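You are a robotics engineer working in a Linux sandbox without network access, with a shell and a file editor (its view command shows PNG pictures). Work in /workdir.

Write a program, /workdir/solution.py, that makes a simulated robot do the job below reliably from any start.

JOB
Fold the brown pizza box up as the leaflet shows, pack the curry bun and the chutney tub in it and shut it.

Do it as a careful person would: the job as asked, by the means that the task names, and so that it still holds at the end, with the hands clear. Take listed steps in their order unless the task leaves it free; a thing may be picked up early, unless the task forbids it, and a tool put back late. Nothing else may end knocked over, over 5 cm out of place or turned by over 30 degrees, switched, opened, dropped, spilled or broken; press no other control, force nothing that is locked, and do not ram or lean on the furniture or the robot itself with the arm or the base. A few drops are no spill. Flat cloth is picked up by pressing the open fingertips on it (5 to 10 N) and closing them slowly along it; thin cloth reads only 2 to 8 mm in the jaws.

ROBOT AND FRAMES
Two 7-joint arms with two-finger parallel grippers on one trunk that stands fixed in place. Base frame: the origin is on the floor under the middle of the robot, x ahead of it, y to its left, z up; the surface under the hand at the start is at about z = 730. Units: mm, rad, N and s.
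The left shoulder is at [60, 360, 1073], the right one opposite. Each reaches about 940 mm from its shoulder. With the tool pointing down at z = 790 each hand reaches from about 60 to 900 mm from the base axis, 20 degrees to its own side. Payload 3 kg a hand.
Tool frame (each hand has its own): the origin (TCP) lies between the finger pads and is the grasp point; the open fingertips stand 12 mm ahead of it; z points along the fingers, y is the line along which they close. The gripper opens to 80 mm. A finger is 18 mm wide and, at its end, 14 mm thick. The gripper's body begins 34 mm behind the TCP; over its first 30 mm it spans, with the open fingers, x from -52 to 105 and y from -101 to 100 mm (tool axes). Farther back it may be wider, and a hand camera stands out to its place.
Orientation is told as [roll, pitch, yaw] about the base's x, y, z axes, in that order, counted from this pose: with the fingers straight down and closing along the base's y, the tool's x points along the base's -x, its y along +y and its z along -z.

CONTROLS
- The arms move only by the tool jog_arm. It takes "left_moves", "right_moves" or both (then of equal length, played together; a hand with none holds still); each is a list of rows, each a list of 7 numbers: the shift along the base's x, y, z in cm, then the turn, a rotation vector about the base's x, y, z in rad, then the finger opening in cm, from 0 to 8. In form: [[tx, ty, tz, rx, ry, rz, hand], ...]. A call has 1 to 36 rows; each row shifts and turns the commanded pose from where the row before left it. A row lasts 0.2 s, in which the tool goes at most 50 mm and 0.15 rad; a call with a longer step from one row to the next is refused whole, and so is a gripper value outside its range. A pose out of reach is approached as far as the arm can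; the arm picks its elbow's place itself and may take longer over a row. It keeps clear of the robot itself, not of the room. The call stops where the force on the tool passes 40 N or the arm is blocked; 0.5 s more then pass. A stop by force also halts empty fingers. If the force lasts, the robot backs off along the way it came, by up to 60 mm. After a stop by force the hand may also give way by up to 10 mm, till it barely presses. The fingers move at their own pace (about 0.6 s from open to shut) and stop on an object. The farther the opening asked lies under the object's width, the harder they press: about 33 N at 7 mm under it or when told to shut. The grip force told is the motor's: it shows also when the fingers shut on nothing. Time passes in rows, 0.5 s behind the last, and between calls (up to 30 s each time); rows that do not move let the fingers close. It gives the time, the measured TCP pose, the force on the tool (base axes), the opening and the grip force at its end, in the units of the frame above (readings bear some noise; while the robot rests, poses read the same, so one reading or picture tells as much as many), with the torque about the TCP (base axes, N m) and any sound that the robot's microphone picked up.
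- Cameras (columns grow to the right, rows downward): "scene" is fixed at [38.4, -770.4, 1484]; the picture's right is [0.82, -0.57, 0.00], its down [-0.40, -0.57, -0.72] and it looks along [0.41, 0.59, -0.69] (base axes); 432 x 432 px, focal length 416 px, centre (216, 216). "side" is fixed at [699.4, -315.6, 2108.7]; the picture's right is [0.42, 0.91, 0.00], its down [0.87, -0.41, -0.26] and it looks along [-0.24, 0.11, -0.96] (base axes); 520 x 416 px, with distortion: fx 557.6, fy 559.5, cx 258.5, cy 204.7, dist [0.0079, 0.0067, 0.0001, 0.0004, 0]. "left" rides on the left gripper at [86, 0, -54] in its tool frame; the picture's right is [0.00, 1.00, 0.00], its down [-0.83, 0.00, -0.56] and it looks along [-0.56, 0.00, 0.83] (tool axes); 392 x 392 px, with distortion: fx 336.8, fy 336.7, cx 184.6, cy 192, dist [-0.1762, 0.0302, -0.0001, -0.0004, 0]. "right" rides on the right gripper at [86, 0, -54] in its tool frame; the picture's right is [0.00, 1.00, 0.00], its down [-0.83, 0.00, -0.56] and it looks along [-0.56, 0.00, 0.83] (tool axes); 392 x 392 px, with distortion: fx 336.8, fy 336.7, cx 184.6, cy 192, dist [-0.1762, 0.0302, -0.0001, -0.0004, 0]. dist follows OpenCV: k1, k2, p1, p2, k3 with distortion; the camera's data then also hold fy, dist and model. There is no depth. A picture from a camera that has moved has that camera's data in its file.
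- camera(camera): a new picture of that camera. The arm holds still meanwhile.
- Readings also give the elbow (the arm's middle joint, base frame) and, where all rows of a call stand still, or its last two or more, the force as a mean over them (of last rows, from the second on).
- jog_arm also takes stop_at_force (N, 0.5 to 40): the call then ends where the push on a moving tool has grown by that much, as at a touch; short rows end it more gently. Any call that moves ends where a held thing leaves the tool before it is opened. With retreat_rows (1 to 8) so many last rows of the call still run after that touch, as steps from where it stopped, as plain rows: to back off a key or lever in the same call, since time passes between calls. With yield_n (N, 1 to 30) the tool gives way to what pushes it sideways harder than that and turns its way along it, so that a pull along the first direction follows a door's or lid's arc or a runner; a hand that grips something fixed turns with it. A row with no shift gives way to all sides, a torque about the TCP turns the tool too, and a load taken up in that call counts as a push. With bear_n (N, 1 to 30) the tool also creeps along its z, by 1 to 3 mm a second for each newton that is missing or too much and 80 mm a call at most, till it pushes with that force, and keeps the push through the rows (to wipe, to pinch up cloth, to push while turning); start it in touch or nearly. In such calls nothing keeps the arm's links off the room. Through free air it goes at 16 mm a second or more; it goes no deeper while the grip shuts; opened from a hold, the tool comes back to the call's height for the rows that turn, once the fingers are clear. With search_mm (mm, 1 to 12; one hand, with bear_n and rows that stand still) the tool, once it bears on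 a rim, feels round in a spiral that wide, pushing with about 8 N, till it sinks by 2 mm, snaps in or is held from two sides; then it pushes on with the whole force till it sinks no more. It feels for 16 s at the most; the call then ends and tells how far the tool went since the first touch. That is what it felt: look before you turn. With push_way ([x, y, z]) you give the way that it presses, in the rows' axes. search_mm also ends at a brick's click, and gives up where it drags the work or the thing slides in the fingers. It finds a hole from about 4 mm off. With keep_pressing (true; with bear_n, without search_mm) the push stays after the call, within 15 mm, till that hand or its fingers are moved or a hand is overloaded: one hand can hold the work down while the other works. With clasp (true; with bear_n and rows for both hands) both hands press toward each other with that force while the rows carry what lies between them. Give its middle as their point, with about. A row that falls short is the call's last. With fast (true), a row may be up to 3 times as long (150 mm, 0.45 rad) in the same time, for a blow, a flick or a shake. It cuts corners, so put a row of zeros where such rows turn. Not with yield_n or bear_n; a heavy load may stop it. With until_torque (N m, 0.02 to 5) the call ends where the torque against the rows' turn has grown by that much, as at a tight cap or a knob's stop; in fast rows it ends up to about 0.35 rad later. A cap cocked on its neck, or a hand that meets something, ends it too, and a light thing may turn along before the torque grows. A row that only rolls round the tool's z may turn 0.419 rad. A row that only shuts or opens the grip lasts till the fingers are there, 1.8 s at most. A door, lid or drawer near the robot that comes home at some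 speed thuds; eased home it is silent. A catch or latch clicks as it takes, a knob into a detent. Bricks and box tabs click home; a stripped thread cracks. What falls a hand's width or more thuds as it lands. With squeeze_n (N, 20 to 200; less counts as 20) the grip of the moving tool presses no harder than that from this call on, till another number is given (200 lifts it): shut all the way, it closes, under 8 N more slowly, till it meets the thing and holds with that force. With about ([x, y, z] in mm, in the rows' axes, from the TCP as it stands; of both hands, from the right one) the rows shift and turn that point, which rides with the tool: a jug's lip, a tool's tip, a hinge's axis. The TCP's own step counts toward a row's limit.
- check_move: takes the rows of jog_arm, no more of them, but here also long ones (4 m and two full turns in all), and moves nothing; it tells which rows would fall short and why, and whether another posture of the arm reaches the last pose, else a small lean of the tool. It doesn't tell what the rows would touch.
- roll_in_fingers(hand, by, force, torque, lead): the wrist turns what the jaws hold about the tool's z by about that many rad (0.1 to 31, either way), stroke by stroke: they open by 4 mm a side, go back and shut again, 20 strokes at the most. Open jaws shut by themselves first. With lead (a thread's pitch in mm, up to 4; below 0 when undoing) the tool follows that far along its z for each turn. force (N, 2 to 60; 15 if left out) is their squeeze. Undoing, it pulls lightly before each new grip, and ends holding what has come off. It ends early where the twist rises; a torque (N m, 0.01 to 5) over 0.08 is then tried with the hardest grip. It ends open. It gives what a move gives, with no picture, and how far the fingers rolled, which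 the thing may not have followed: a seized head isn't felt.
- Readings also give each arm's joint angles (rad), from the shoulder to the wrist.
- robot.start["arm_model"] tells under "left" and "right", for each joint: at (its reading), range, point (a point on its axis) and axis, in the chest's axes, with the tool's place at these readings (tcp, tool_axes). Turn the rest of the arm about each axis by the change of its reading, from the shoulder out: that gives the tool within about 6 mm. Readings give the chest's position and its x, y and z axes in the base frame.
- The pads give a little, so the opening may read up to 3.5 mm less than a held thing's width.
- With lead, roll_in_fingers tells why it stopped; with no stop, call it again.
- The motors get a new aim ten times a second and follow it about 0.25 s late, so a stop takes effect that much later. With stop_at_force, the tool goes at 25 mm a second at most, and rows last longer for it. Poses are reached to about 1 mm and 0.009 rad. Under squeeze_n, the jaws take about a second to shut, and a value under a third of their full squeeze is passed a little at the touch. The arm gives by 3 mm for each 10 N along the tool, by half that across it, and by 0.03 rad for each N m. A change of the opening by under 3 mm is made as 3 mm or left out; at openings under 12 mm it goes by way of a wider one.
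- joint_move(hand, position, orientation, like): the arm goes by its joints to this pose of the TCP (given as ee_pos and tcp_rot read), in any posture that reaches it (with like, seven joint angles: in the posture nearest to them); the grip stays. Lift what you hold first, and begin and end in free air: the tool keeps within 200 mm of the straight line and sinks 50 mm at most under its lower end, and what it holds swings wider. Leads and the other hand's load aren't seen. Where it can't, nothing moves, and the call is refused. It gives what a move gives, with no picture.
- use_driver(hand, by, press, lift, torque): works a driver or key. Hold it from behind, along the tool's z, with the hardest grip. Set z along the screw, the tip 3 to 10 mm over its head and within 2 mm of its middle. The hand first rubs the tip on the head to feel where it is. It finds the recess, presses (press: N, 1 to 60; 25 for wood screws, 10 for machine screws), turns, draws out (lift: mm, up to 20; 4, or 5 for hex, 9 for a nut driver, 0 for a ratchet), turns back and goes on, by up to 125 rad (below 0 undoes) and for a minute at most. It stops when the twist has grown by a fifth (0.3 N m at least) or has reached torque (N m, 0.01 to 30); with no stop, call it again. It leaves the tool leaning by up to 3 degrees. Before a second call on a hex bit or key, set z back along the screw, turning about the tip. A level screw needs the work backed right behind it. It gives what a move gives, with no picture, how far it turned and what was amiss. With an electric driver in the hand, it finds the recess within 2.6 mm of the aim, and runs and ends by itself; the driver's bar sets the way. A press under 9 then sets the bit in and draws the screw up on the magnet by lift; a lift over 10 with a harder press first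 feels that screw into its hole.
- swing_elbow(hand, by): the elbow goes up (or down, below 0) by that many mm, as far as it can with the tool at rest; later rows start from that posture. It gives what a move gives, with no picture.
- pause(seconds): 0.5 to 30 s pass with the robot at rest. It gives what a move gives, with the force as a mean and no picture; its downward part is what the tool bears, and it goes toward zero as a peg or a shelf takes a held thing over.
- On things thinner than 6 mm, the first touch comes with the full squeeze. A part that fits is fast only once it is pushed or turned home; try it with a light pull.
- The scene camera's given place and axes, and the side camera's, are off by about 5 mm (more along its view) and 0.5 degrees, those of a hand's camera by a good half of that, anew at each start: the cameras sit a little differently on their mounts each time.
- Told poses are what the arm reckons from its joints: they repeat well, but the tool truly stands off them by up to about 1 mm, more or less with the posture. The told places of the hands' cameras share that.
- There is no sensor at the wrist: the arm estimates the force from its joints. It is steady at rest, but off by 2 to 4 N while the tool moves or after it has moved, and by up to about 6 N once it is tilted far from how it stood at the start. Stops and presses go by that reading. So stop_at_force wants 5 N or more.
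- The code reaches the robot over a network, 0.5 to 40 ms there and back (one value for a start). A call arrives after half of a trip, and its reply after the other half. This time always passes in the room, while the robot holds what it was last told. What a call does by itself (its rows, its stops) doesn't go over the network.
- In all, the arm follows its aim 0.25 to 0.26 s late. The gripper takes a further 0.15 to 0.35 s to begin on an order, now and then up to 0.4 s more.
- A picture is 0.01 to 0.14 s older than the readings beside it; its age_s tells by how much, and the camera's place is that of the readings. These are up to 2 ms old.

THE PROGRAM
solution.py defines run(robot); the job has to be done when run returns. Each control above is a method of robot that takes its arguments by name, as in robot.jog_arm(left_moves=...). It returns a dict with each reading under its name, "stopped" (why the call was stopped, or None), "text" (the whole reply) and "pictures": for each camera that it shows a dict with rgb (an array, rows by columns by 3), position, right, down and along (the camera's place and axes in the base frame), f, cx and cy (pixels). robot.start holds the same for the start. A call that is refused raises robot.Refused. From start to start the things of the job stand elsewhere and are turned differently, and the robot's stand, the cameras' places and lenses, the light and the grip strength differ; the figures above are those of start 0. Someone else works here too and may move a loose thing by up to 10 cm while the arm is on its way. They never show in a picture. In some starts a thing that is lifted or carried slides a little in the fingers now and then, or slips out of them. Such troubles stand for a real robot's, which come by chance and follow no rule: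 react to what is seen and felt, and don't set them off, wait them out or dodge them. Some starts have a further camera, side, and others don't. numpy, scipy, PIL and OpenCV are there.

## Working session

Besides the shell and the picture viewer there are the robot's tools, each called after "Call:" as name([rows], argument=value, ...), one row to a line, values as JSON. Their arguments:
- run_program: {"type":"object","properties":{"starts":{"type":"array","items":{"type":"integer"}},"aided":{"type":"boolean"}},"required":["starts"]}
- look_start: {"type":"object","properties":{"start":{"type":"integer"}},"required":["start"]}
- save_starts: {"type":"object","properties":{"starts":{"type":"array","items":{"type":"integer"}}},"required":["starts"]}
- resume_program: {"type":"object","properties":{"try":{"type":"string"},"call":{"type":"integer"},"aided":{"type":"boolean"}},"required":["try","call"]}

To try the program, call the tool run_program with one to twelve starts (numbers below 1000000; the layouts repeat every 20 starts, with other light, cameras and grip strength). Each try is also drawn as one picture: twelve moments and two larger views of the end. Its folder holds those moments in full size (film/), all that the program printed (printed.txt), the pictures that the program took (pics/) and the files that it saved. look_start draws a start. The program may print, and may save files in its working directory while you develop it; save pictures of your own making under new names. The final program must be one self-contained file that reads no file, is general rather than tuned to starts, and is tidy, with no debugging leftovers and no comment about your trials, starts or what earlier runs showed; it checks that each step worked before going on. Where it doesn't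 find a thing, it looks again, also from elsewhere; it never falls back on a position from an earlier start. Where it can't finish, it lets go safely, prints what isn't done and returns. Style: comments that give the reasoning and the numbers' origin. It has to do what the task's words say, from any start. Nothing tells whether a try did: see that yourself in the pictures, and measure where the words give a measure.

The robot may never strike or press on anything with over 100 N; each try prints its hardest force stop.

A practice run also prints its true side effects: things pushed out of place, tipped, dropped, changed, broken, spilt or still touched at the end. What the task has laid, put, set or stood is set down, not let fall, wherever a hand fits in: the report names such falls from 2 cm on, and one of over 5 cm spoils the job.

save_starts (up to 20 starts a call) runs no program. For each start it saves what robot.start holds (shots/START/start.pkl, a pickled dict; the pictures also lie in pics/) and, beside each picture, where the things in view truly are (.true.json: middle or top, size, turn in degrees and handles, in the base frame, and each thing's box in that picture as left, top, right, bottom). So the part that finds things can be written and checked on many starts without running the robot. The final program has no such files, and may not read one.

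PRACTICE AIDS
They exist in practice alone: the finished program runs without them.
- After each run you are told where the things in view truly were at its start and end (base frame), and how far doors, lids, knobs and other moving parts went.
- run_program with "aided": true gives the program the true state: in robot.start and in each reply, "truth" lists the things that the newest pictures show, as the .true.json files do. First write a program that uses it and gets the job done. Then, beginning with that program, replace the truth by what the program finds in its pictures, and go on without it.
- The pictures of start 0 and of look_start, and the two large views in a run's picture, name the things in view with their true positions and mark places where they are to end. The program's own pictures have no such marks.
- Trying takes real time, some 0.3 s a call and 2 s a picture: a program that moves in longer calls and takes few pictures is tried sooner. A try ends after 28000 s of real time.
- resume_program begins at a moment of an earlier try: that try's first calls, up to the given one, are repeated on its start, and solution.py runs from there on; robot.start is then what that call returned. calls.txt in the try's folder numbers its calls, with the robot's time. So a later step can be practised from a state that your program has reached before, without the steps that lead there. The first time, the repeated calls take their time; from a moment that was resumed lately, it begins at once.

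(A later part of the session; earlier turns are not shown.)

```bash
cd /workdir; ls; wc -l src/*; cat src/a_head.py src/b_box.py
```

```text
dev
lg
mk
pics
pv
runs
shots
sm
solution.py
src
start0
tmp
   58 src/a_head.py
  116 src/b_box.py
  254 src/c_sight.py
   58 src/c_things.py
  168 src/d_hands.py
  702 src/e_job.py
 1356 total
import math

import cv2
import numpy as np
from scipy.optimize import least_squares
from scipy.spatial.transform import Rotation

TABLE_Z = 730.0        # told by the task
TIP_AHEAD = 12.0       # the fingertips stand this far ahead of the TCP
OPEN = 80.0            # widest opening of the jaws
NARROW = 14.0          # fingers that are shut tight jar the arm when they are pushed sideways
FINGER_THICK = 14.0    # along the closing line
FINGER_WIDE = 18.0     # across it
LEFT, RIGHT = 'left', 'right'
OTHER = {LEFT: RIGHT, RIGHT: LEFT}
LOST = 'left the tool'  # words of the stop for a lost load


class Failed(Exception):
    """A step did not come off."""


def cos_sin(degrees):
    return math.cos(math.radians(degrees)), math.sin(math.radians(degrees))


def turn_x(degrees):
    c, s = cos_sin(degrees)
    return np.array([[1, 0, 0], [0, c, -s], [0, s, c]])


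def turn_y(degrees):
    c, s = cos_sin(degrees)
    return np.array([[c, 0, s], [0, 1, 0], [-s, 0, c]])


def turn_z(degrees):
    c, s = cos_sin(degrees)
    return np.array([[c, -s, 0], [s, c, 0], [0, 0, 1]])


def vec(*numbers):
    return np.array(numbers, float)


def unit(vectors):
    return vectors / np.linalg.norm(vectors, axis=-1, keepdims=True)


# Tool axes with the fingers straight down. Turned by a quarter, with its camera toward its own
# shoulder's side, a hand takes only 52 mm of room toward the other one, and its jaws close along u.
DOWN = np.diag([-1.0, 1.0, -1.0])
ACROSS = {LEFT: turn_z(-90) @ DOWN, RIGHT: turn_z(90) @ DOWN}


def leaning(hand, degrees):
    """The hand across, with its wrist tipped away from the other arm."""
    return turn_x(degrees if hand == RIGHT else -degrees) @ ACROSS[hand]


# --------------------------------------------------------------------------------------- the box
# Box frame: the origin is on the table under the middle of the base, v points to the front wall,
# u to the side that is farther from the robot, w up. Sizes are measured on the flat blank.

CARD = 3.0                      # thickness; the creases turn about the middle of it
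BASE_U, BASE_V = 86.4, 91.6     # creases round the base
SIDE_V, SIDE_DEEP = 88.0, 43.4  # half length and depth of a side; the ears hang on its ends
TOP_V, FRONT_EDGE_V = 134.7, 183.0      # crease of the wall top; free edge of the inner wall
LID_V, FLAP_V = -134.6, -307.5  # creases at the two ends of the lid
WING_U, WING_DEEP = 81.8, 35.2
SHOULDER_V, SHOULDER_DEEP, SHOULDER_SLANT = -161.0, 30.8, 0.55     # where a finger meets a wing's slanted edge
FLAP_DEEP = 34.7
WALL_TOP = 46.6                 # height of the folded front wall
FAR, NEAR = 1, -1               # sign of u
FRONT, BACK = 1, -1             # sign of v
# Angles with the inner wall locked, and after it has sprung out again.
LOCKED = {'front wall': 90, 'wall top': 82, 'inner wall': 98, ('side', FAR): 88, ('side', NEAR): 88,
          ('ear', FAR, FRONT): 90, ('ear', NEAR, FRONT): 90}
SPRUNG = dict(zip(LOCKED, (46, 47, 54, 72, 72, 73, 73)))


class Panel:
    """A flat convex piece of the blank. Its first two corners lie on the crease to its parent."""

    def __init__(self, parent, corners):
        self.parent = parent
        corners = np.array(corners, float)
        edges = np.roll(corners, -1, axis=0) - corners
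        normals = unit(edges) @ [[0, -1], [1, 0]]
        normals *= np.sign((corners[0] - corners.mean(axis=0)) @ normals[0])
        self.corners, self.normals, self.limits = corners, normals, (corners * normals).sum(axis=1)
        self.pivot = vec(*corners[0], CARD / 2)
        self.axis = np.cross([*-normals[0], 0], [0, 0, 1])
        spots = [(corner + edge * part, normal)
                 for corner, edge, normal, length in zip(corners, edges, normals, np.linalg.norm(edges, axis=1))
                 for part in np.arange(2.5, length - 2, 3) / length]
        self.rim, self.outward = (np.array(column) for column in zip(*spots))


def _panels():
    def strip(u0, v0, u1, v1):
        return [(-u0, v0), (u0, v0), (u1, v1), (-u1, v1)]

    panels = {'base': Panel(None, strip(BASE_U, -BASE_V, BASE_U, BASE_V)),
              'front wall': Panel('base', strip(87.8, BASE_V, 87.8, TOP_V)),
              'wall top': Panel('front wall', strip(85.5, TOP_V, 85.5, 141.6)),
              'inner wall': Panel('wall top', strip(84.3, 141.6, 81.4, FRONT_EDGE_V)),
              'back wall': Panel('base', strip(87.8, -BASE_V, 87.8, LID_V)),
              'lid': Panel('back wall', strip(82.4, LID_V, 82.4, FLAP_V)),
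              'flap': Panel('lid', strip(77.2, FLAP_V, 65.2, FLAP_V - FLAP_DEEP))}
    side, wing = BASE_U + SIDE_DEEP, WING_U + WING_DEEP
    for sign in (FAR, NEAR):
        def mirrored(*corners):
            return [(sign * u, v) for u, v in corners]

        panels['side', sign] = Panel('base', mirrored(
            (BASE_U, -SIDE_V), (BASE_U, SIDE_V), (side, SIDE_V), (side, -SIDE_V)))
        panels['tab', sign] = Panel('inner wall', mirrored(
            (32, FRONT_EDGE_V), (64, FRONT_EDGE_V), (63, 185.9), (33, 185.9)))
        panels['wing', sign] = Panel('lid', mirrored(
            (WING_U, -301.6), (WING_U, -139.8), (94.5, -144.9), (105, -156), (wing, -178), (wing, -287.2)))
        for end, tip in ((FRONT, 144.7), (BACK, 138.6)):
            panels['ear', sign, end] = Panel(('side', sign), mirrored(
                (89.3, end * SIDE_V), (127.8, end * SIDE_V), (127.8, end * (tip - 20)), (117.8, end * tip),
                (89.3, end * tip)))
    return panels


PANELS = _panels()


class Box:
    """Where the box lies ('x', 'y', 'yaw') and how far each panel is folded up, in degrees."""

    PLACE = ('x', 'y', 'yaw')

    def __init__(self, values=()):
        self.values = {**dict.fromkeys((*self.PLACE, *PANELS), 0.0), **dict(values)}

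    def __getitem__(self, name):
        return self.values[name]

    def but(self, changes):
        return Box({**self.values, **dict(changes)})

    @property
    def place(self):
        return vec(*(self[name] for name in self.PLACE))

    def frames(self):
        """For each panel the turn and shift that take it from the flat blank to the base frame."""
        frames = {'base': (turn_z(self['yaw']), vec(self['x'], self['y'], TABLE_Z))}
        for name, panel in PANELS.items():
            if panel.parent:
                turn, shift = frames[panel.parent]
                fold = cv2.Rodrigues(panel.axis * math.radians(self[name]))[0]
                frames[name] = turn @ fold, shift + turn @ (panel.pivot - fold @ panel.pivot)
        return frames

    def faces(self, eye):
        """For each panel: its frame, the eye in that frame and the height of the face seen from there."""
        for name, (turn, shift) in self.frames().items():
            own_eye = turn.T @ (eye - shift)
            yield name, turn, shift, own_eye, CARD * (own_eye[2] > CARD / 2)

    def covers(self, eye, rays):
        """Which of the rays meet a face of the card."""
        hit = np.zeros(len(rays), bool)
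        for name, turn, _, own_eye, height in self.faces(eye):
            own_rays = rays @ turn
            reach = (height - own_eye[2]) / (own_rays[:, 2] + 1e-12)
            spots = own_eye[:2] + reach[:, None] * own_rays[:, :2]
            hit |= (reach > 0) & (spots @ PANELS[name].normals.T <= PANELS[name].limits).all(axis=1)
        return hit
```

```bash
cd /workdir; cat src/d_hands.py
```

```text
# ---------------------------------------------------------------------------------------- moving

class Hands:
    """Moves the hands. Places are those of the fingertips' middle, in the frame last set."""

    # Joint angles. With the elbows swung out the hands can work 100 mm apart, else only 200.
    POSTURE = {LEFT: vec(-0.68, 0.28, 1.32, 2.34, -0.4, 0.78, -0.65),
               RIGHT: vec(1.3, -0.88, -1.4, 2.55, -1.02, 1.1, -0.95)}
    FULL_SWING, HALF_SWING, LEAST_SWING = 245, 175, 70      # of the right elbow: in that posture, and for more distance
    ELBOW_ARM = 290         # radius of the elbow's swing
    SHOULDER = {LEFT: vec(60, 360), RIGHT: vec(60, -360)}
    REACH = 795             # from the shoulder, level, with the fingers down on the table
    ROWS_A_CALL = 36
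    ROW_TURN = 0.13        # rad, under the 0.15 allowed

    def __init__(self, robot):
        self.robot = robot
        self.reading = robot.start
        self.aim = {hand: self.pose(hand) for hand in (LEFT, RIGHT)}
        self.grip = {LEFT: OPEN, RIGHT: OPEN}
        self.swing = self.FULL_SWING
        self.clicks = 0
        self.set_frame(0, 0, 0)

    def set_frame(self, x, y, yaw):
        self.origin, self.axes = vec(x, y, TABLE_Z), turn_z(yaw)

    def pose(self, hand):
        """Measured TCP and tool axes in the base frame."""
        turn = Rotation.from_euler('xyz', self.reading[hand + '_tcp_rot']).as_matrix()
        return vec(*self.reading[hand + '_ee_pos']), turn @ DOWN

    def _tip_of(self, tcp, tool):
        return self.axes.T @ (tcp + TIP_AHEAD * tool[:, 2] - self.origin)

    def tip(self, hand):
        return self._tip_of(*self.pose(hand))

    def aimed_tip(self, hand):
        return self._tip_of(*self.aim[hand])

    def aimed_tool(self, hand):
        return self.axes.T @ self.aim[hand][1]

    def force(self, hand):
        return self.axes.T @ vec(*self.reading[hand + '_contact_force'])

    def opening(self, hand):
        return self.reading[hand + '_opening']

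    def grip_force(self, hand):
        return self.reading[hand + '_grip_force']

    def reachable(self, hand, tip, easy=False):
        """The nearest place at that height which the arm reaches with the fingers down; if easy, without drawing its
        elbow in. The higher the hand, the sooner the arm meets the body."""
        away = (self.origin + self.axes @ vec(*tip))[:2] - self.SHOULDER[hand]
        distance = np.linalg.norm(away)
        least = np.interp(tip[2], (10, 45, 75, 170), (290, 335, 340, 345) if easy else (245, 277, 305, 320))
        return vec(*tip) + self.axes.T @ vec(*unit(away), 0) * (np.clip(distance, least, self.REACH) - distance)

    def _placed(self, tip, tool):
        tool = self.axes @ tool
        return self.origin + self.axes @ vec(*tip) - TIP_AHEAD * tool[:, 2], tool

    def _rows(self, hand, stops, tool, grip, step, least=1):
        """Rows through the stops: each a place, or a pair of a place and tool axes. grip may be one for each."""
        tool = self.aimed_tool(hand) if tool is None else tool
        grip = self.grip[hand] if grip is None else grip
        rows, (tcp, axes) = [], self.aim[hand]
        for stop, opening in zip(stops, np.broadcast_to(grip, len(stops))):
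            to_tcp, to_axes = self._placed(*stop) if len(stop) == 2 else self._placed(stop, tool)
            shift, turn = to_tcp - tcp, Rotation.from_matrix(to_axes @ axes.T).as_rotvec()
            count = max(least, math.ceil(np.linalg.norm(shift) / step), math.ceil(np.linalg.norm(turn) / self.ROW_TURN))
            rows += [[float(n) for n in (*shift / count / 10, *turn / count, opening / 10)]] * count
            tcp, axes = to_tcp, to_axes
        return rows

    def _play(self, rows, **options):
        length = max(map(len, rows.values()))
        rows = {hand: own + [[0.0] * 6 + own[-1][6:]] * (length - len(own)) for hand, own in rows.items()}
        for first in range(0, length, self.ROWS_A_CALL):
            part = {hand: own[first:first + self.ROWS_A_CALL] for hand, own in rows.items()}
            self.reading = self.robot.jog_arm(**{hand + '_moves': own for hand, own in part.items()}, **options)
            self.clicks += self.reading['text'].count('click')
            for hand, own in part.items():
                tcp, axes = self.aim[hand]
                for row in own:
                    tcp, axes = tcp + 10 * vec(*row[:3]), Rotation.from_rotvec(row[3:6]).as_matrix() @ axes
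                self.aim[hand], self.grip[hand] = (tcp, axes), 10 * own[-1][6]
            short = [f'{key}: {text}' for key, text in self.reading.items() if 'out of reach' in key]
            if self.reading['stopped'] or short:
                self.aim = {hand: self.pose(hand) for hand in self.aim}
                raise Failed(short[0] if short else self.reading['stopped'])

    def go(self, hand, *stops, tool=None, grip=None, step=40, **options):
        """Through the stops, at most step mm a row."""
        self._play({hand: self._rows(hand, stops, tool, grip, step)}, **options)

    def fly(self, hand, *stops, **options):
        """A move that ends in free air. The arm settles about 1 mm off its aim; taking the measured
        pose as the aim makes the next move correct that."""
        self.go(hand, *stops, **options)
        self.aim[hand] = self.pose(hand)

    def fly_together(self, stops, grip=OPEN, step=40):
        """Each hand to its stop, in step with the other, so that they keep their distance on the way."""
        count = max(len(self._rows(hand, [stop], None, grip, step)) for hand, stop in stops.items())
        self._play({hand: self._rows(hand, [stop], None, grip, step, count) for hand, stop in stops.items()})
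        self.aim.update({hand: self.pose(hand) for hand in stops})

    def shift(self, hand, *by, **options):
        self.go(hand, self.aimed_tip(hand) + by, **options)

    def jaws(self, hand, grip, rows=3, **options):
        """A light touch that ends while the jaws move stops the call as a lost load; they go on regardless."""
        try:
            self.go(hand, *[self.aimed_tip(hand)] * rows, grip=grip, **options)
        except Failed as trouble:
            if LOST not in str(trouble):
                raise

    def press(self, hand, force, enough=lambda: False):
        """From a light touch, bears down till the hand pushes with that force. Gives the force reached."""
        for _ in range(4):
            missing = force - self.force(hand)[2]
            if missing > 2 and not enough():
                self.shift(hand, 0, 0, -missing / 3.3, step=2)      # the arm gives 3 mm or more for 10 N
        return self.force(hand)[2]

    def touch_down(self, hand):
        """Lowers the hand slowly till it meets something; gives the fingertips' height there."""
        try:
            self.shift(hand, 0, 0, -4 - self.tip(hand)[2], step=2.5, stop_at_force=6)
        except Failed:
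            pass
        return self.tip(hand)[2]

    def wait(self, seconds):
        self.reading = self.robot.pause(seconds=seconds)

    def extra_swing(self):
        """How much farther than wanted the right elbow stands out of the upright plane through shoulder and hand. It
        drifts outward with the moves, and the arm draws it in when the hand comes close to the body."""
        x, y = unit(self.pose(RIGHT)[0][:2] - self.SHOULDER[RIGHT])
        return (vec(*self.reading['right_elbow'][:2]) - self.SHOULDER[RIGHT]) @ (y, -x) - self.swing

    def limit_swing(self):
        """A wall may stand on the right, little beyond the full swing."""
        if self.extra_swing() > 10:
            rise = math.sqrt(max(self.ELBOW_ARM ** 2 - (self.swing + self.extra_swing()) ** 2, 100 ** 2))
            self.reading = self.robot.swing_elbow(hand=RIGHT, by=math.sqrt(self.ELBOW_ARM ** 2 - self.swing ** 2) - rise)
            self.aim[RIGHT] = self.pose(RIGHT)

    def take_posture(self, hand, tip, tool):
        """In stages, so that the hand does not swing wide on the way."""
        tcp, axes = self._placed(tip, tool)
        angles = Rotation.from_matrix(axes @ DOWN.T).as_euler('xyz')
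        joints = vec(*self.reading[hand + '_joint angles'])
        stages = math.ceil(np.abs(self.POSTURE[hand] - joints).max() / 0.6)
        for like in np.linspace(joints, self.POSTURE[hand], stages + 1)[1:]:
            self.reading = self.robot.joint_move(hand=hand, position=tcp.tolist(), orientation=angles.tolist(),
                                                 like=like.tolist())
            self.aim[hand] = self.pose(hand)
            if self.reading['stopped']:
                raise Failed(self.reading['stopped'])
```

```bash
cd /workdir; sed -n 1,360p src/e_job.py
```

```text
class Edge:
    """The free edge of a panel, and the hand that works on it. Where its jaws close across the edge, or are turned by
    some degrees to it, the pad of the open hand's outer finger does the work, else the side of both fingers. A slanted
    edge is pushed square to itself: by slant mm along v for each mm inward."""

    def __init__(self, panel, hand, crease, outward, depth, slant=0.0, turn=0):
        self.panel, self.hand, self.depth, self.slant, self.turn = panel, hand, depth, slant, turn
        self.crease, self.outward = vec(*crease, 0), vec(*outward, 0)
        self.facing = unit(self.outward + (0, slant, 0))
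        self.grip = OPEN if outward[0] or turn else NARROW

    def finger(self, out, up, into=0.0, lean=0.0):
        """The hand with that finger's lower corner so far out from the crease and up from the table."""
        corner = self.crease + out * self.outward + vec(0, -self.slant * into, up + 0.5)
        if self.grip == NARROW:
            tool, aside = leaning(self.hand, lean), 0
        else:       # tipped by 2.5 degrees, the other finger clears the card
            tool = turn_z(self.turn) @ ACROSS[self.hand]
            outer = np.sign(tool[:, 1] @ self.outward)
            tool, aside = tool @ turn_x(2.5 * outer), outer * OPEN / 2
        return corner - tool @ vec(-FINGER_WIDE / 2 * abs(self.outward[1]), aside, 0), tool

    def against(self, angle, into, under):
        """The finger against the panel at that angle, under mm below its edge and pressed into it. The narrow hand
        leans more and more, which keeps its body away from the other one."""
        c, s = cos_sin(angle)
        into *= self.facing @ self.outward
        if angle > 90:
            out, up = (self.depth - under) * c, (self.depth - under) * s
        else:
            out, up = (self.depth - into) * c, (self.depth - 0.3 * into) * s - under
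        return self.finger(out + CARD / 2 * s, up + CARD / 2 * (1 - c), into, max(angle - 50, 0) / 4)


def on_lid(back_wall, lid, along, u=0.0, inside=0.0):
    """A place on the lid's outer face, along mm from its crease, with back wall and lid at these angles."""
    turn, shift = Box({'back wall': back_wall, 'lid': lid}).frames()['lid']
    return turn @ vec(u, LID_V - along, inside) + shift - vec(0, 0, TABLE_Z)


def check(condition, trouble):
    if not condition:
        raise Failed(trouble)


# --------------------------------------------------------------------------------------- the job

class Job:
    TRIES = 4
    HOME = {LEFT: (470, 60, 200), RIGHT: (480, -370, 200)}      # free air with room for a joint move
    REST_V = {LEFT: 170, RIGHT: -300}       # a hand waits over its own end of the blank
    BEST_SPOT = vec(440, -75)       # both arms are at ease over the blank here
    VIEW_HEIGHT = 170               # from here a camera takes in the blank's whole width

    def __init__(self, robot):
        self.robot = robot
        self.hands = Hands(robot)
        self.cameras = {LEFT: Camera(), RIGHT: Camera()}
        self.box = Box()
        self.room = None        # what stands about on the table, and where its edge is
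        self.last_seen = {}     # of bun and tub
        self.held = None        # by which hand, and how, the box is pressed down

    def steps(self):
        return [('find the blank', self.survey),
                ('draw the blank clear of the board', self.draw_clear),
                ('fold the near side up', lambda: self.fold_side(NEAR)),
                ('move the blank to free room', lambda: self.move_box((170, FRONT_EDGE_V + 32))),
                ('fold the far side up', lambda: self.fold_side(FAR)),
                ('fold the back ears in', lambda: self.fold_ears(BACK, 150)),
                ('fold the front ears in', lambda: self.fold_ears(FRONT, 105)),
                ('fold the front wall up', self.fold_front_wall),
                ('lock the inner wall', self.lock_inner_wall),
                ('set the back ears', lambda: self.fold_ears(BACK, 165, dwell=8)),
                ('bring the lid within reach', lambda: self.move_box((152, BASE_V + 45), Hands.REACH - 20)),
                ('fold the near wing', lambda: self.fold_wing(NEAR)),
                ('fold the far wing', lambda: self.fold_wing(FAR)),
                ('fold the flap', self.fold_flap),
                ('raise back wall and lid', self.raise_lid),
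                ('pack the curry bun', lambda: self.pack(BUN)),
                ('pack the chutney tub', lambda: self.pack(TUB)),
                ('shut the box', self.shut)]

    def work(self):
        steps = self.steps()
        for done, (name, step) in enumerate(steps):
            if not self.attempt(name, step):
                print('Not done:', '; '.join(name for name, _ in steps[done:]))
                return
        print('The box is folded, packed and shut.')

    def attempt(self, name, step):
        for tried in range(self.TRIES):
            try:
                if tried:
                    self.find_again()
                step()
                return True
            except (Failed, self.robot.Refused) as trouble:
                print(f'Could not {name}: {trouble}')
                self.let_go()
        return False

    def let_go(self):
        """Opens jaws that hold something, lifts both hands off the work and takes them apart."""
        hands, self.held = self.hands, None

        def open_up(hand):
            if hands.force(hand)[2] > 6:        # fingers that open under a press jar the arm
                hands.shift(hand, 0, 0, hands.force(hand)[2] / 2.5, step=3)
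            if 1.5 < hands.opening(hand) < OPEN - 3:
                hands.jaws(hand, OPEN)

        def lift(height, apart):
            tips = {LEFT: hands.tip(LEFT) + (0, apart, 0), RIGHT: hands.tip(RIGHT) - (0, apart, 0)}
            hands.fly_together({hand: hands.reachable(hand, (u, v, max(w, height))) for hand, (u, v, w) in tips.items()},
                               grip=None, step=20)

        for move in (lambda: open_up(LEFT), lambda: open_up(RIGHT), lambda: lift(60, 0), lambda: lift(120, 40)):
            for _ in range(2):
                try:
                    move()
                    break
                except (Failed, self.robot.Refused) as trouble:
                    print(f'A hand could not draw back: {trouble}')

    # ---- looking

    def picture(self, hand):
        data = self.robot.camera(camera=hand)['pictures'][hand]
        return Picture(self.cameras[hand], data, [
            (*self.hands.pose(each), hand_blocks(self.hands.opening(each), each == hand)) for each in (LEFT, RIGHT)])

    def believe(self, box):
        self.box = box
        self.hands.set_frame(*box.place)

    def fit(self, box, pictures, changed=None):
        """changed gives panels with the range of angles they may stand at; other folded ones may have crept.
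        The place is fitted first, or a small shift of the box is taken for a large turn of a panel."""
        changed = changed or {}
        choices = [[{name: angle} for angle in range(low, high + 1, 4)] for name, (low, high) in changed.items()]
        loose = {'x': 6, 'y': 6, 'yaw': 2}
        box, _ = fit_box(sweep(box, pictures, choices), pictures, loose, reaches=(16, 8))
        loose.update({name: 10 if name in changed else 3 for name in PANELS if name in changed or box[name]})
        box, share = fit_box(sweep(box, pictures, choices), pictures, loose, reaches=(8, 4, 3))
        check(share > 0.35, 'the box is not seen where it was')
        self.believe(box)

    def look(self, hands, changed=None):
        self.fit(self.box, [self.picture(hand) for hand in hands], changed)

    def view(self, hand, v, height=VIEW_HEIGHT, u=0):
        return self.hands.reachable(hand, (u, v, height), easy=True), ACROSS[hand]

    def look_from(self, hand, v, changed=None, u=0, height=VIEW_HEIGHT):
        """Looks with one hand from there and with the other, unless it holds the box, from where it waits."""
        views = {hand: self.view(hand, v, height, u)}
        if not self.held:
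            other_v = max(self.REST_V[LEFT], v + 190) if hand == RIGHT else min(self.REST_V[RIGHT], v - 190)
            views[OTHER[hand]] = self.view(OTHER[hand], other_v)
        self.hands.fly_together(views)
        if not self.held:
            self.hands.limit_swing()
        self.look(views, changed)

    def go_home(self):
        hands = self.hands
        hands.set_frame(0, 0, 0)
        try:
            hands.fly_together({hand: hands.reachable(hand, (*hands.tip(hand)[:2], 200)) for hand in self.HOME})
            hands.fly_together(self.HOME)
        except Failed:      # an arm at the end of a joint's range gets out of it by the joint move, if it is high enough
            if min(hands.tip(hand)[2] for hand in self.HOME) < 100:
                raise
        for hand, place in self.HOME.items():
            hands.take_posture(hand, place, ACROSS[hand])
        hands.limit_swing()
        hands.set_frame(*self.box.place)

    def survey(self):
        """Finds the blank, the things and free room from high up, and learns the cameras' true places from
        the blank's outline seen from several sides."""
        hands, pictures = self.hands, []
        hands.set_frame(0, 0, 0)
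        tool = turn_y(24) @ DOWN        # the cameras then look nearly straight down
        for left_y, right_y in ((300, -90), (60, -370)):
            hands.fly_together({LEFT: ((430, left_y, 320), tool), RIGHT: ((430, right_y, 320), tool)})
            pictures += [self.picture(LEFT), self.picture(RIGHT)]
        box, share = fit_box(TopView(pictures).find_box(Box()), pictures, {'x': 20, 'y': 20, 'yaw': 5})
        check(share > 0.2, 'no blank is in view')
        for thing in (BUN, TUB):
            self.last_seen[thing] = next((place for place in map(thing.find, pictures) if place is not None), None)

        self.believe(box)
        self.go_home()
        views = []
        for left_v, right_v, height in ((120, -150, self.VIEW_HEIGHT), (150, -240, 100)):
            hands.fly_together({LEFT: self.view(LEFT, left_v, height), RIGHT: self.view(RIGHT, right_v, height)})
            views += [self.picture(LEFT), self.picture(RIGHT)]
        box, share = fit_box(box, pictures + views, {'x': 20, 'y': 20, 'yaw': 5}, list(self.cameras.values()))
        check(share > 0.45, 'the blank is not seen alike from all sides')
        self.believe(box)
        top = TopView(pictures)
        self.room = top.clutter(box), top.table_edge()

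    def free_spot(self, beyond, reach):
        """The place for the box, squared up to the robot, that leaves the hands room all round it, up to the (u, v) beyond,
        and has the far wing within that reach of the left shoulder. It goes little to the right, where the pictures end."""
        clutter, table_edge = self.room
        best = vec(self.BEST_SPOT[0], max(self.BEST_SPOT[1], self.box['y']))

        def cost(spot):
            low, high = spot + (-150, -375), spot + beyond
            intrusion = np.minimum(clutter - low, high - clutter).min(axis=1)
            too_far = np.linalg.norm(spot + (85, SHOULDER_V - 8) - Hands.SHOULDER[LEFT]) - reach
            return 20 * intrusion.max(initial=0) + 30 * max(too_far, 0) + np.linalg.norm(spot - best)

        return min((vec(x, y) for x in np.arange(max(table_edge + 105, 380), 540, 5)
                    for y in self.box['y'] + np.arange(-80, 160, 5)), key=cost)

    def find_again(self):
        """After a mishap: looks from both ends for the box as it was last folded."""
        if self.room is None:
            return
        self.go_home()
        self.hands.fly_together({LEFT: self.view(LEFT, 150, 240), RIGHT: self.view(RIGHT, -230, 240)})
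        pictures, box = [self.picture(LEFT), self.picture(RIGHT)], self.box
        for reach in (120, 40, 15):
            choices = [[{name: box[name] + scale * by} for by in np.linspace(-reach, reach, 17)]
                       for name, scale in (('x', 1), ('y', 1), ('yaw', 0.3))]
            box = sweep(box, pictures, choices + [self.lid_choice(), [LOCKED, SPRUNG] if box['wall top'] > 30 else [{}]])
        self.fit(box, pictures)

    def lid_choice(self):
        """How back wall and lid may stand: once the flap is folded, anyhow."""
        if not self.box['flap']:
            return [{}]
        return [{'back wall': wall, 'lid': lid} for wall in range(0, 91, 6) for lid in range(0, wall + 7, 6)]

    # ---- holding and moving the box

    def descend(self, hand, tip, tool, grip=OPEN):
        """Brings the hand down from over the walls to the place."""
        self.hands.fly(hand, *[self.hands.reachable(hand, (*tip[:2], w)) for w in (75, 48) if w > tip[2]], tip,
                       tool=tool, grip=grip, step=30)

    def rise(self, hand, easy=False):
        """Takes the hand up over the walls."""
        u, v, w = self.hands.aimed_tip(hand)
        self.hands.fly(hand, *[self.hands.reachable(hand, (u, v, max(w, height)), easy) for height in (48, 75)],
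                       step=25)

    def release(self):
        if self.held:
            hand, self.held = self.held[0], None
            self.hands.shift(hand, 0, 0, 14, step=7)
            self.rise(hand, easy=True)

    def hold(self, hand, v, force=28, u=None, grip=OPEN):
        """Presses the card onto the table with the open fingers. Their friction stands up to nearly that force
        where the push points at them, and to about half of it where it passes 110 mm aside."""
        hands = self.hands
        if self.held != (hand, v, u):
            self.release()
            if hands.extra_swing() < -50:
                self.go_home()
            self.look_from(hand, v, height=90)
            above = self.view(hand, v, 45)[0]       # off the middle where the arm is cramped
            place = np.clip(above[0], 0, 45) if u is None else u, v
            hands.fly(hand, above, (*place, 12), grip=grip, step=30)
            hands.go(hand, (*place, 4.5), (*place, 1), step=2.5)
            self.held = hand, v, u
        check(hands.press(hand, force) > force / 2, 'the holding hand meets nothing')

    @staticmethod
    def way_to_side(sign, v, tool):
        """Tipped, the hand keeps its wrist off the leaflet or its shoulder, and its outer finger passes higher."""
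        tipped = turn_y(-10 * sign) @ tool
        return ((sign * 70, v, 52), tipped), ((sign * 90, v, 24), tipped), ((sign * 90, v, 14), tool)

    def pinch_side(self, hand, sign, v, tool):
        """Takes a side between the jaws, which sets it upright."""
        hands = self.hands
        hands.fly(hand, *self.way_to_side(sign, v, tool), grip=OPEN, step=20)
        hands.go(hand, (sign * 90, v, 9), (sign * BASE_U, v, 9), step=3)
        hands.jaws(hand, 0, rows=5, squeeze_n=35)
        check(1 < hands.opening(hand) < 8, 'the side is not between the jaws')

    def unpinch(self, hand, sign, v, tool):
        self.hands.jaws(hand, OPEN)
        self.hands.fly(hand, *self.way_to_side(sign, v, tool)[1::-1], step=20)

    def draw_clear(self):
        """An ear that rises hard by the board would take the board's edge along. The pads grip the card better than
        the table does, so the flat blank follows a light press."""
        clutter = (self.room[0] - self.box.place[:2]) @ turn_z(self.box['yaw'])[:2, :2]
        if (np.abs(clutter - (-105, 110)) < 50).all(axis=1).any():
            self.hold(RIGHT, -53, force=12)
            self.hands.shift(RIGHT, *self.hands.axes.T @ (0, -25, 0), step=5)
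            self.believe(self.box.but({'y': self.box['y'] - 25}))
            self.release()

    def move_box(self, beyond, reach=np.inf):
        """Slides the box to the free spot by its near side."""
        hands, goal = self.hands, vec(*self.free_spot(beyond, reach), 0)
        for _ in range(self.TRIES):
            if (np.abs(self.box.place - goal) < (12, 12, 3)).all():
                return
            self.release()
            hands.fly(RIGHT, self.view(RIGHT, self.REST_V[RIGHT]))
            self.pinch_side(LEFT, NEAR, 0, ACROSS[LEFT])
            start = self.box.place
            self.believe(self.box.but(zip(Box.PLACE, goal)))
            hands.fly(RIGHT, self.view(RIGHT, self.REST_V[RIGHT]))
            hands.set_frame(0, 0, 0)
            drawn_back = start[0], min(start[1], goal[1]), start[2]     # or a corner swings into the board
            hands.go(LEFT, *[(turn_z(yaw) @ vec(-BASE_U, 0, 9) + (x, y, 0), turn_z(yaw) @ ACROSS[LEFT])
                             for x, y, yaw in np.linspace(drawn_back, goal, 13)], step=15)
            hands.set_frame(*goal)
            self.unpinch(LEFT, NEAR, 0, ACROSS[LEFT])
            self.look_from(LEFT, 110)
        raise Failed('the box does not follow the hand')

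    # ---- folding

    def drag_up(self, edge):
        """The fingertip stands on the table beside a flat panel, is pressed against its cut edge and takes it up by
        friction. That takes about 14 N on the edge; the held box stands up to 21."""
        hands, hand, depth = self.hands, edge.hand, edge.depth
        self.descend(hand, *edge.finger(depth + 7, 8), edge.grip)
        hands.go(hand, *[edge.finger(depth + 6, up) for up in (2.5, *np.arange(1.6, -2.1, -0.9))], step=3)
        level = np.clip(hands.tip(hand)[2] - edge.finger(0, 0)[0][2], -1, 1)        # of the table, as the arm reckons
        bite = [edge.against(0, into, -level - up) for into, up in ((-6, 0.8), (3.5, 0.8), (3.5, -2.5), (6, -2.5))]
        hands.go(hand, *bite, step=2.5)
        into = 6
        for _ in range(2):      # the arms give 1 mm for 2 to 4 N
            into += np.clip((21 - hands.force(hand) @ edge.facing) / 2.8, -3, 4)
            hands.go(hand, edge.against(0, into, 2.5 - level), step=2.5)
        hands.go(hand, *[edge.against(angle, into + angle / 20, 2.5 - level) for angle in range(6, 49, 7)], step=8)
        hands.go(hand, edge.finger(depth + 10, 35), step=20)
        self.rise(hand)

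    def pry(self, edge, hold, view_v):
        """Gets a flat panel to stay off the table. A crease keeps about 0.56 of what it is bent past 10 degrees."""
        for _ in range(6):
            hold()
            if self.box[edge.panel] > 6:
                return
            self.drag_up(edge)
            self.look_from(edge.hand, view_v, {edge.panel: (0, 28)})
        raise Failed('its edge does not come off the table')

    def bend(self, edge, top, under, dwell=0, press=()):
        """Slides the finger under a pried panel and carries it over to the angle top. The longer the crease is
        kept there, the less it springs back."""
        hands, hand, depth, rest = self.hands, edge.hand, edge.depth, self.box[edge.panel]
        out = depth * cos_sin(rest)[0]
```

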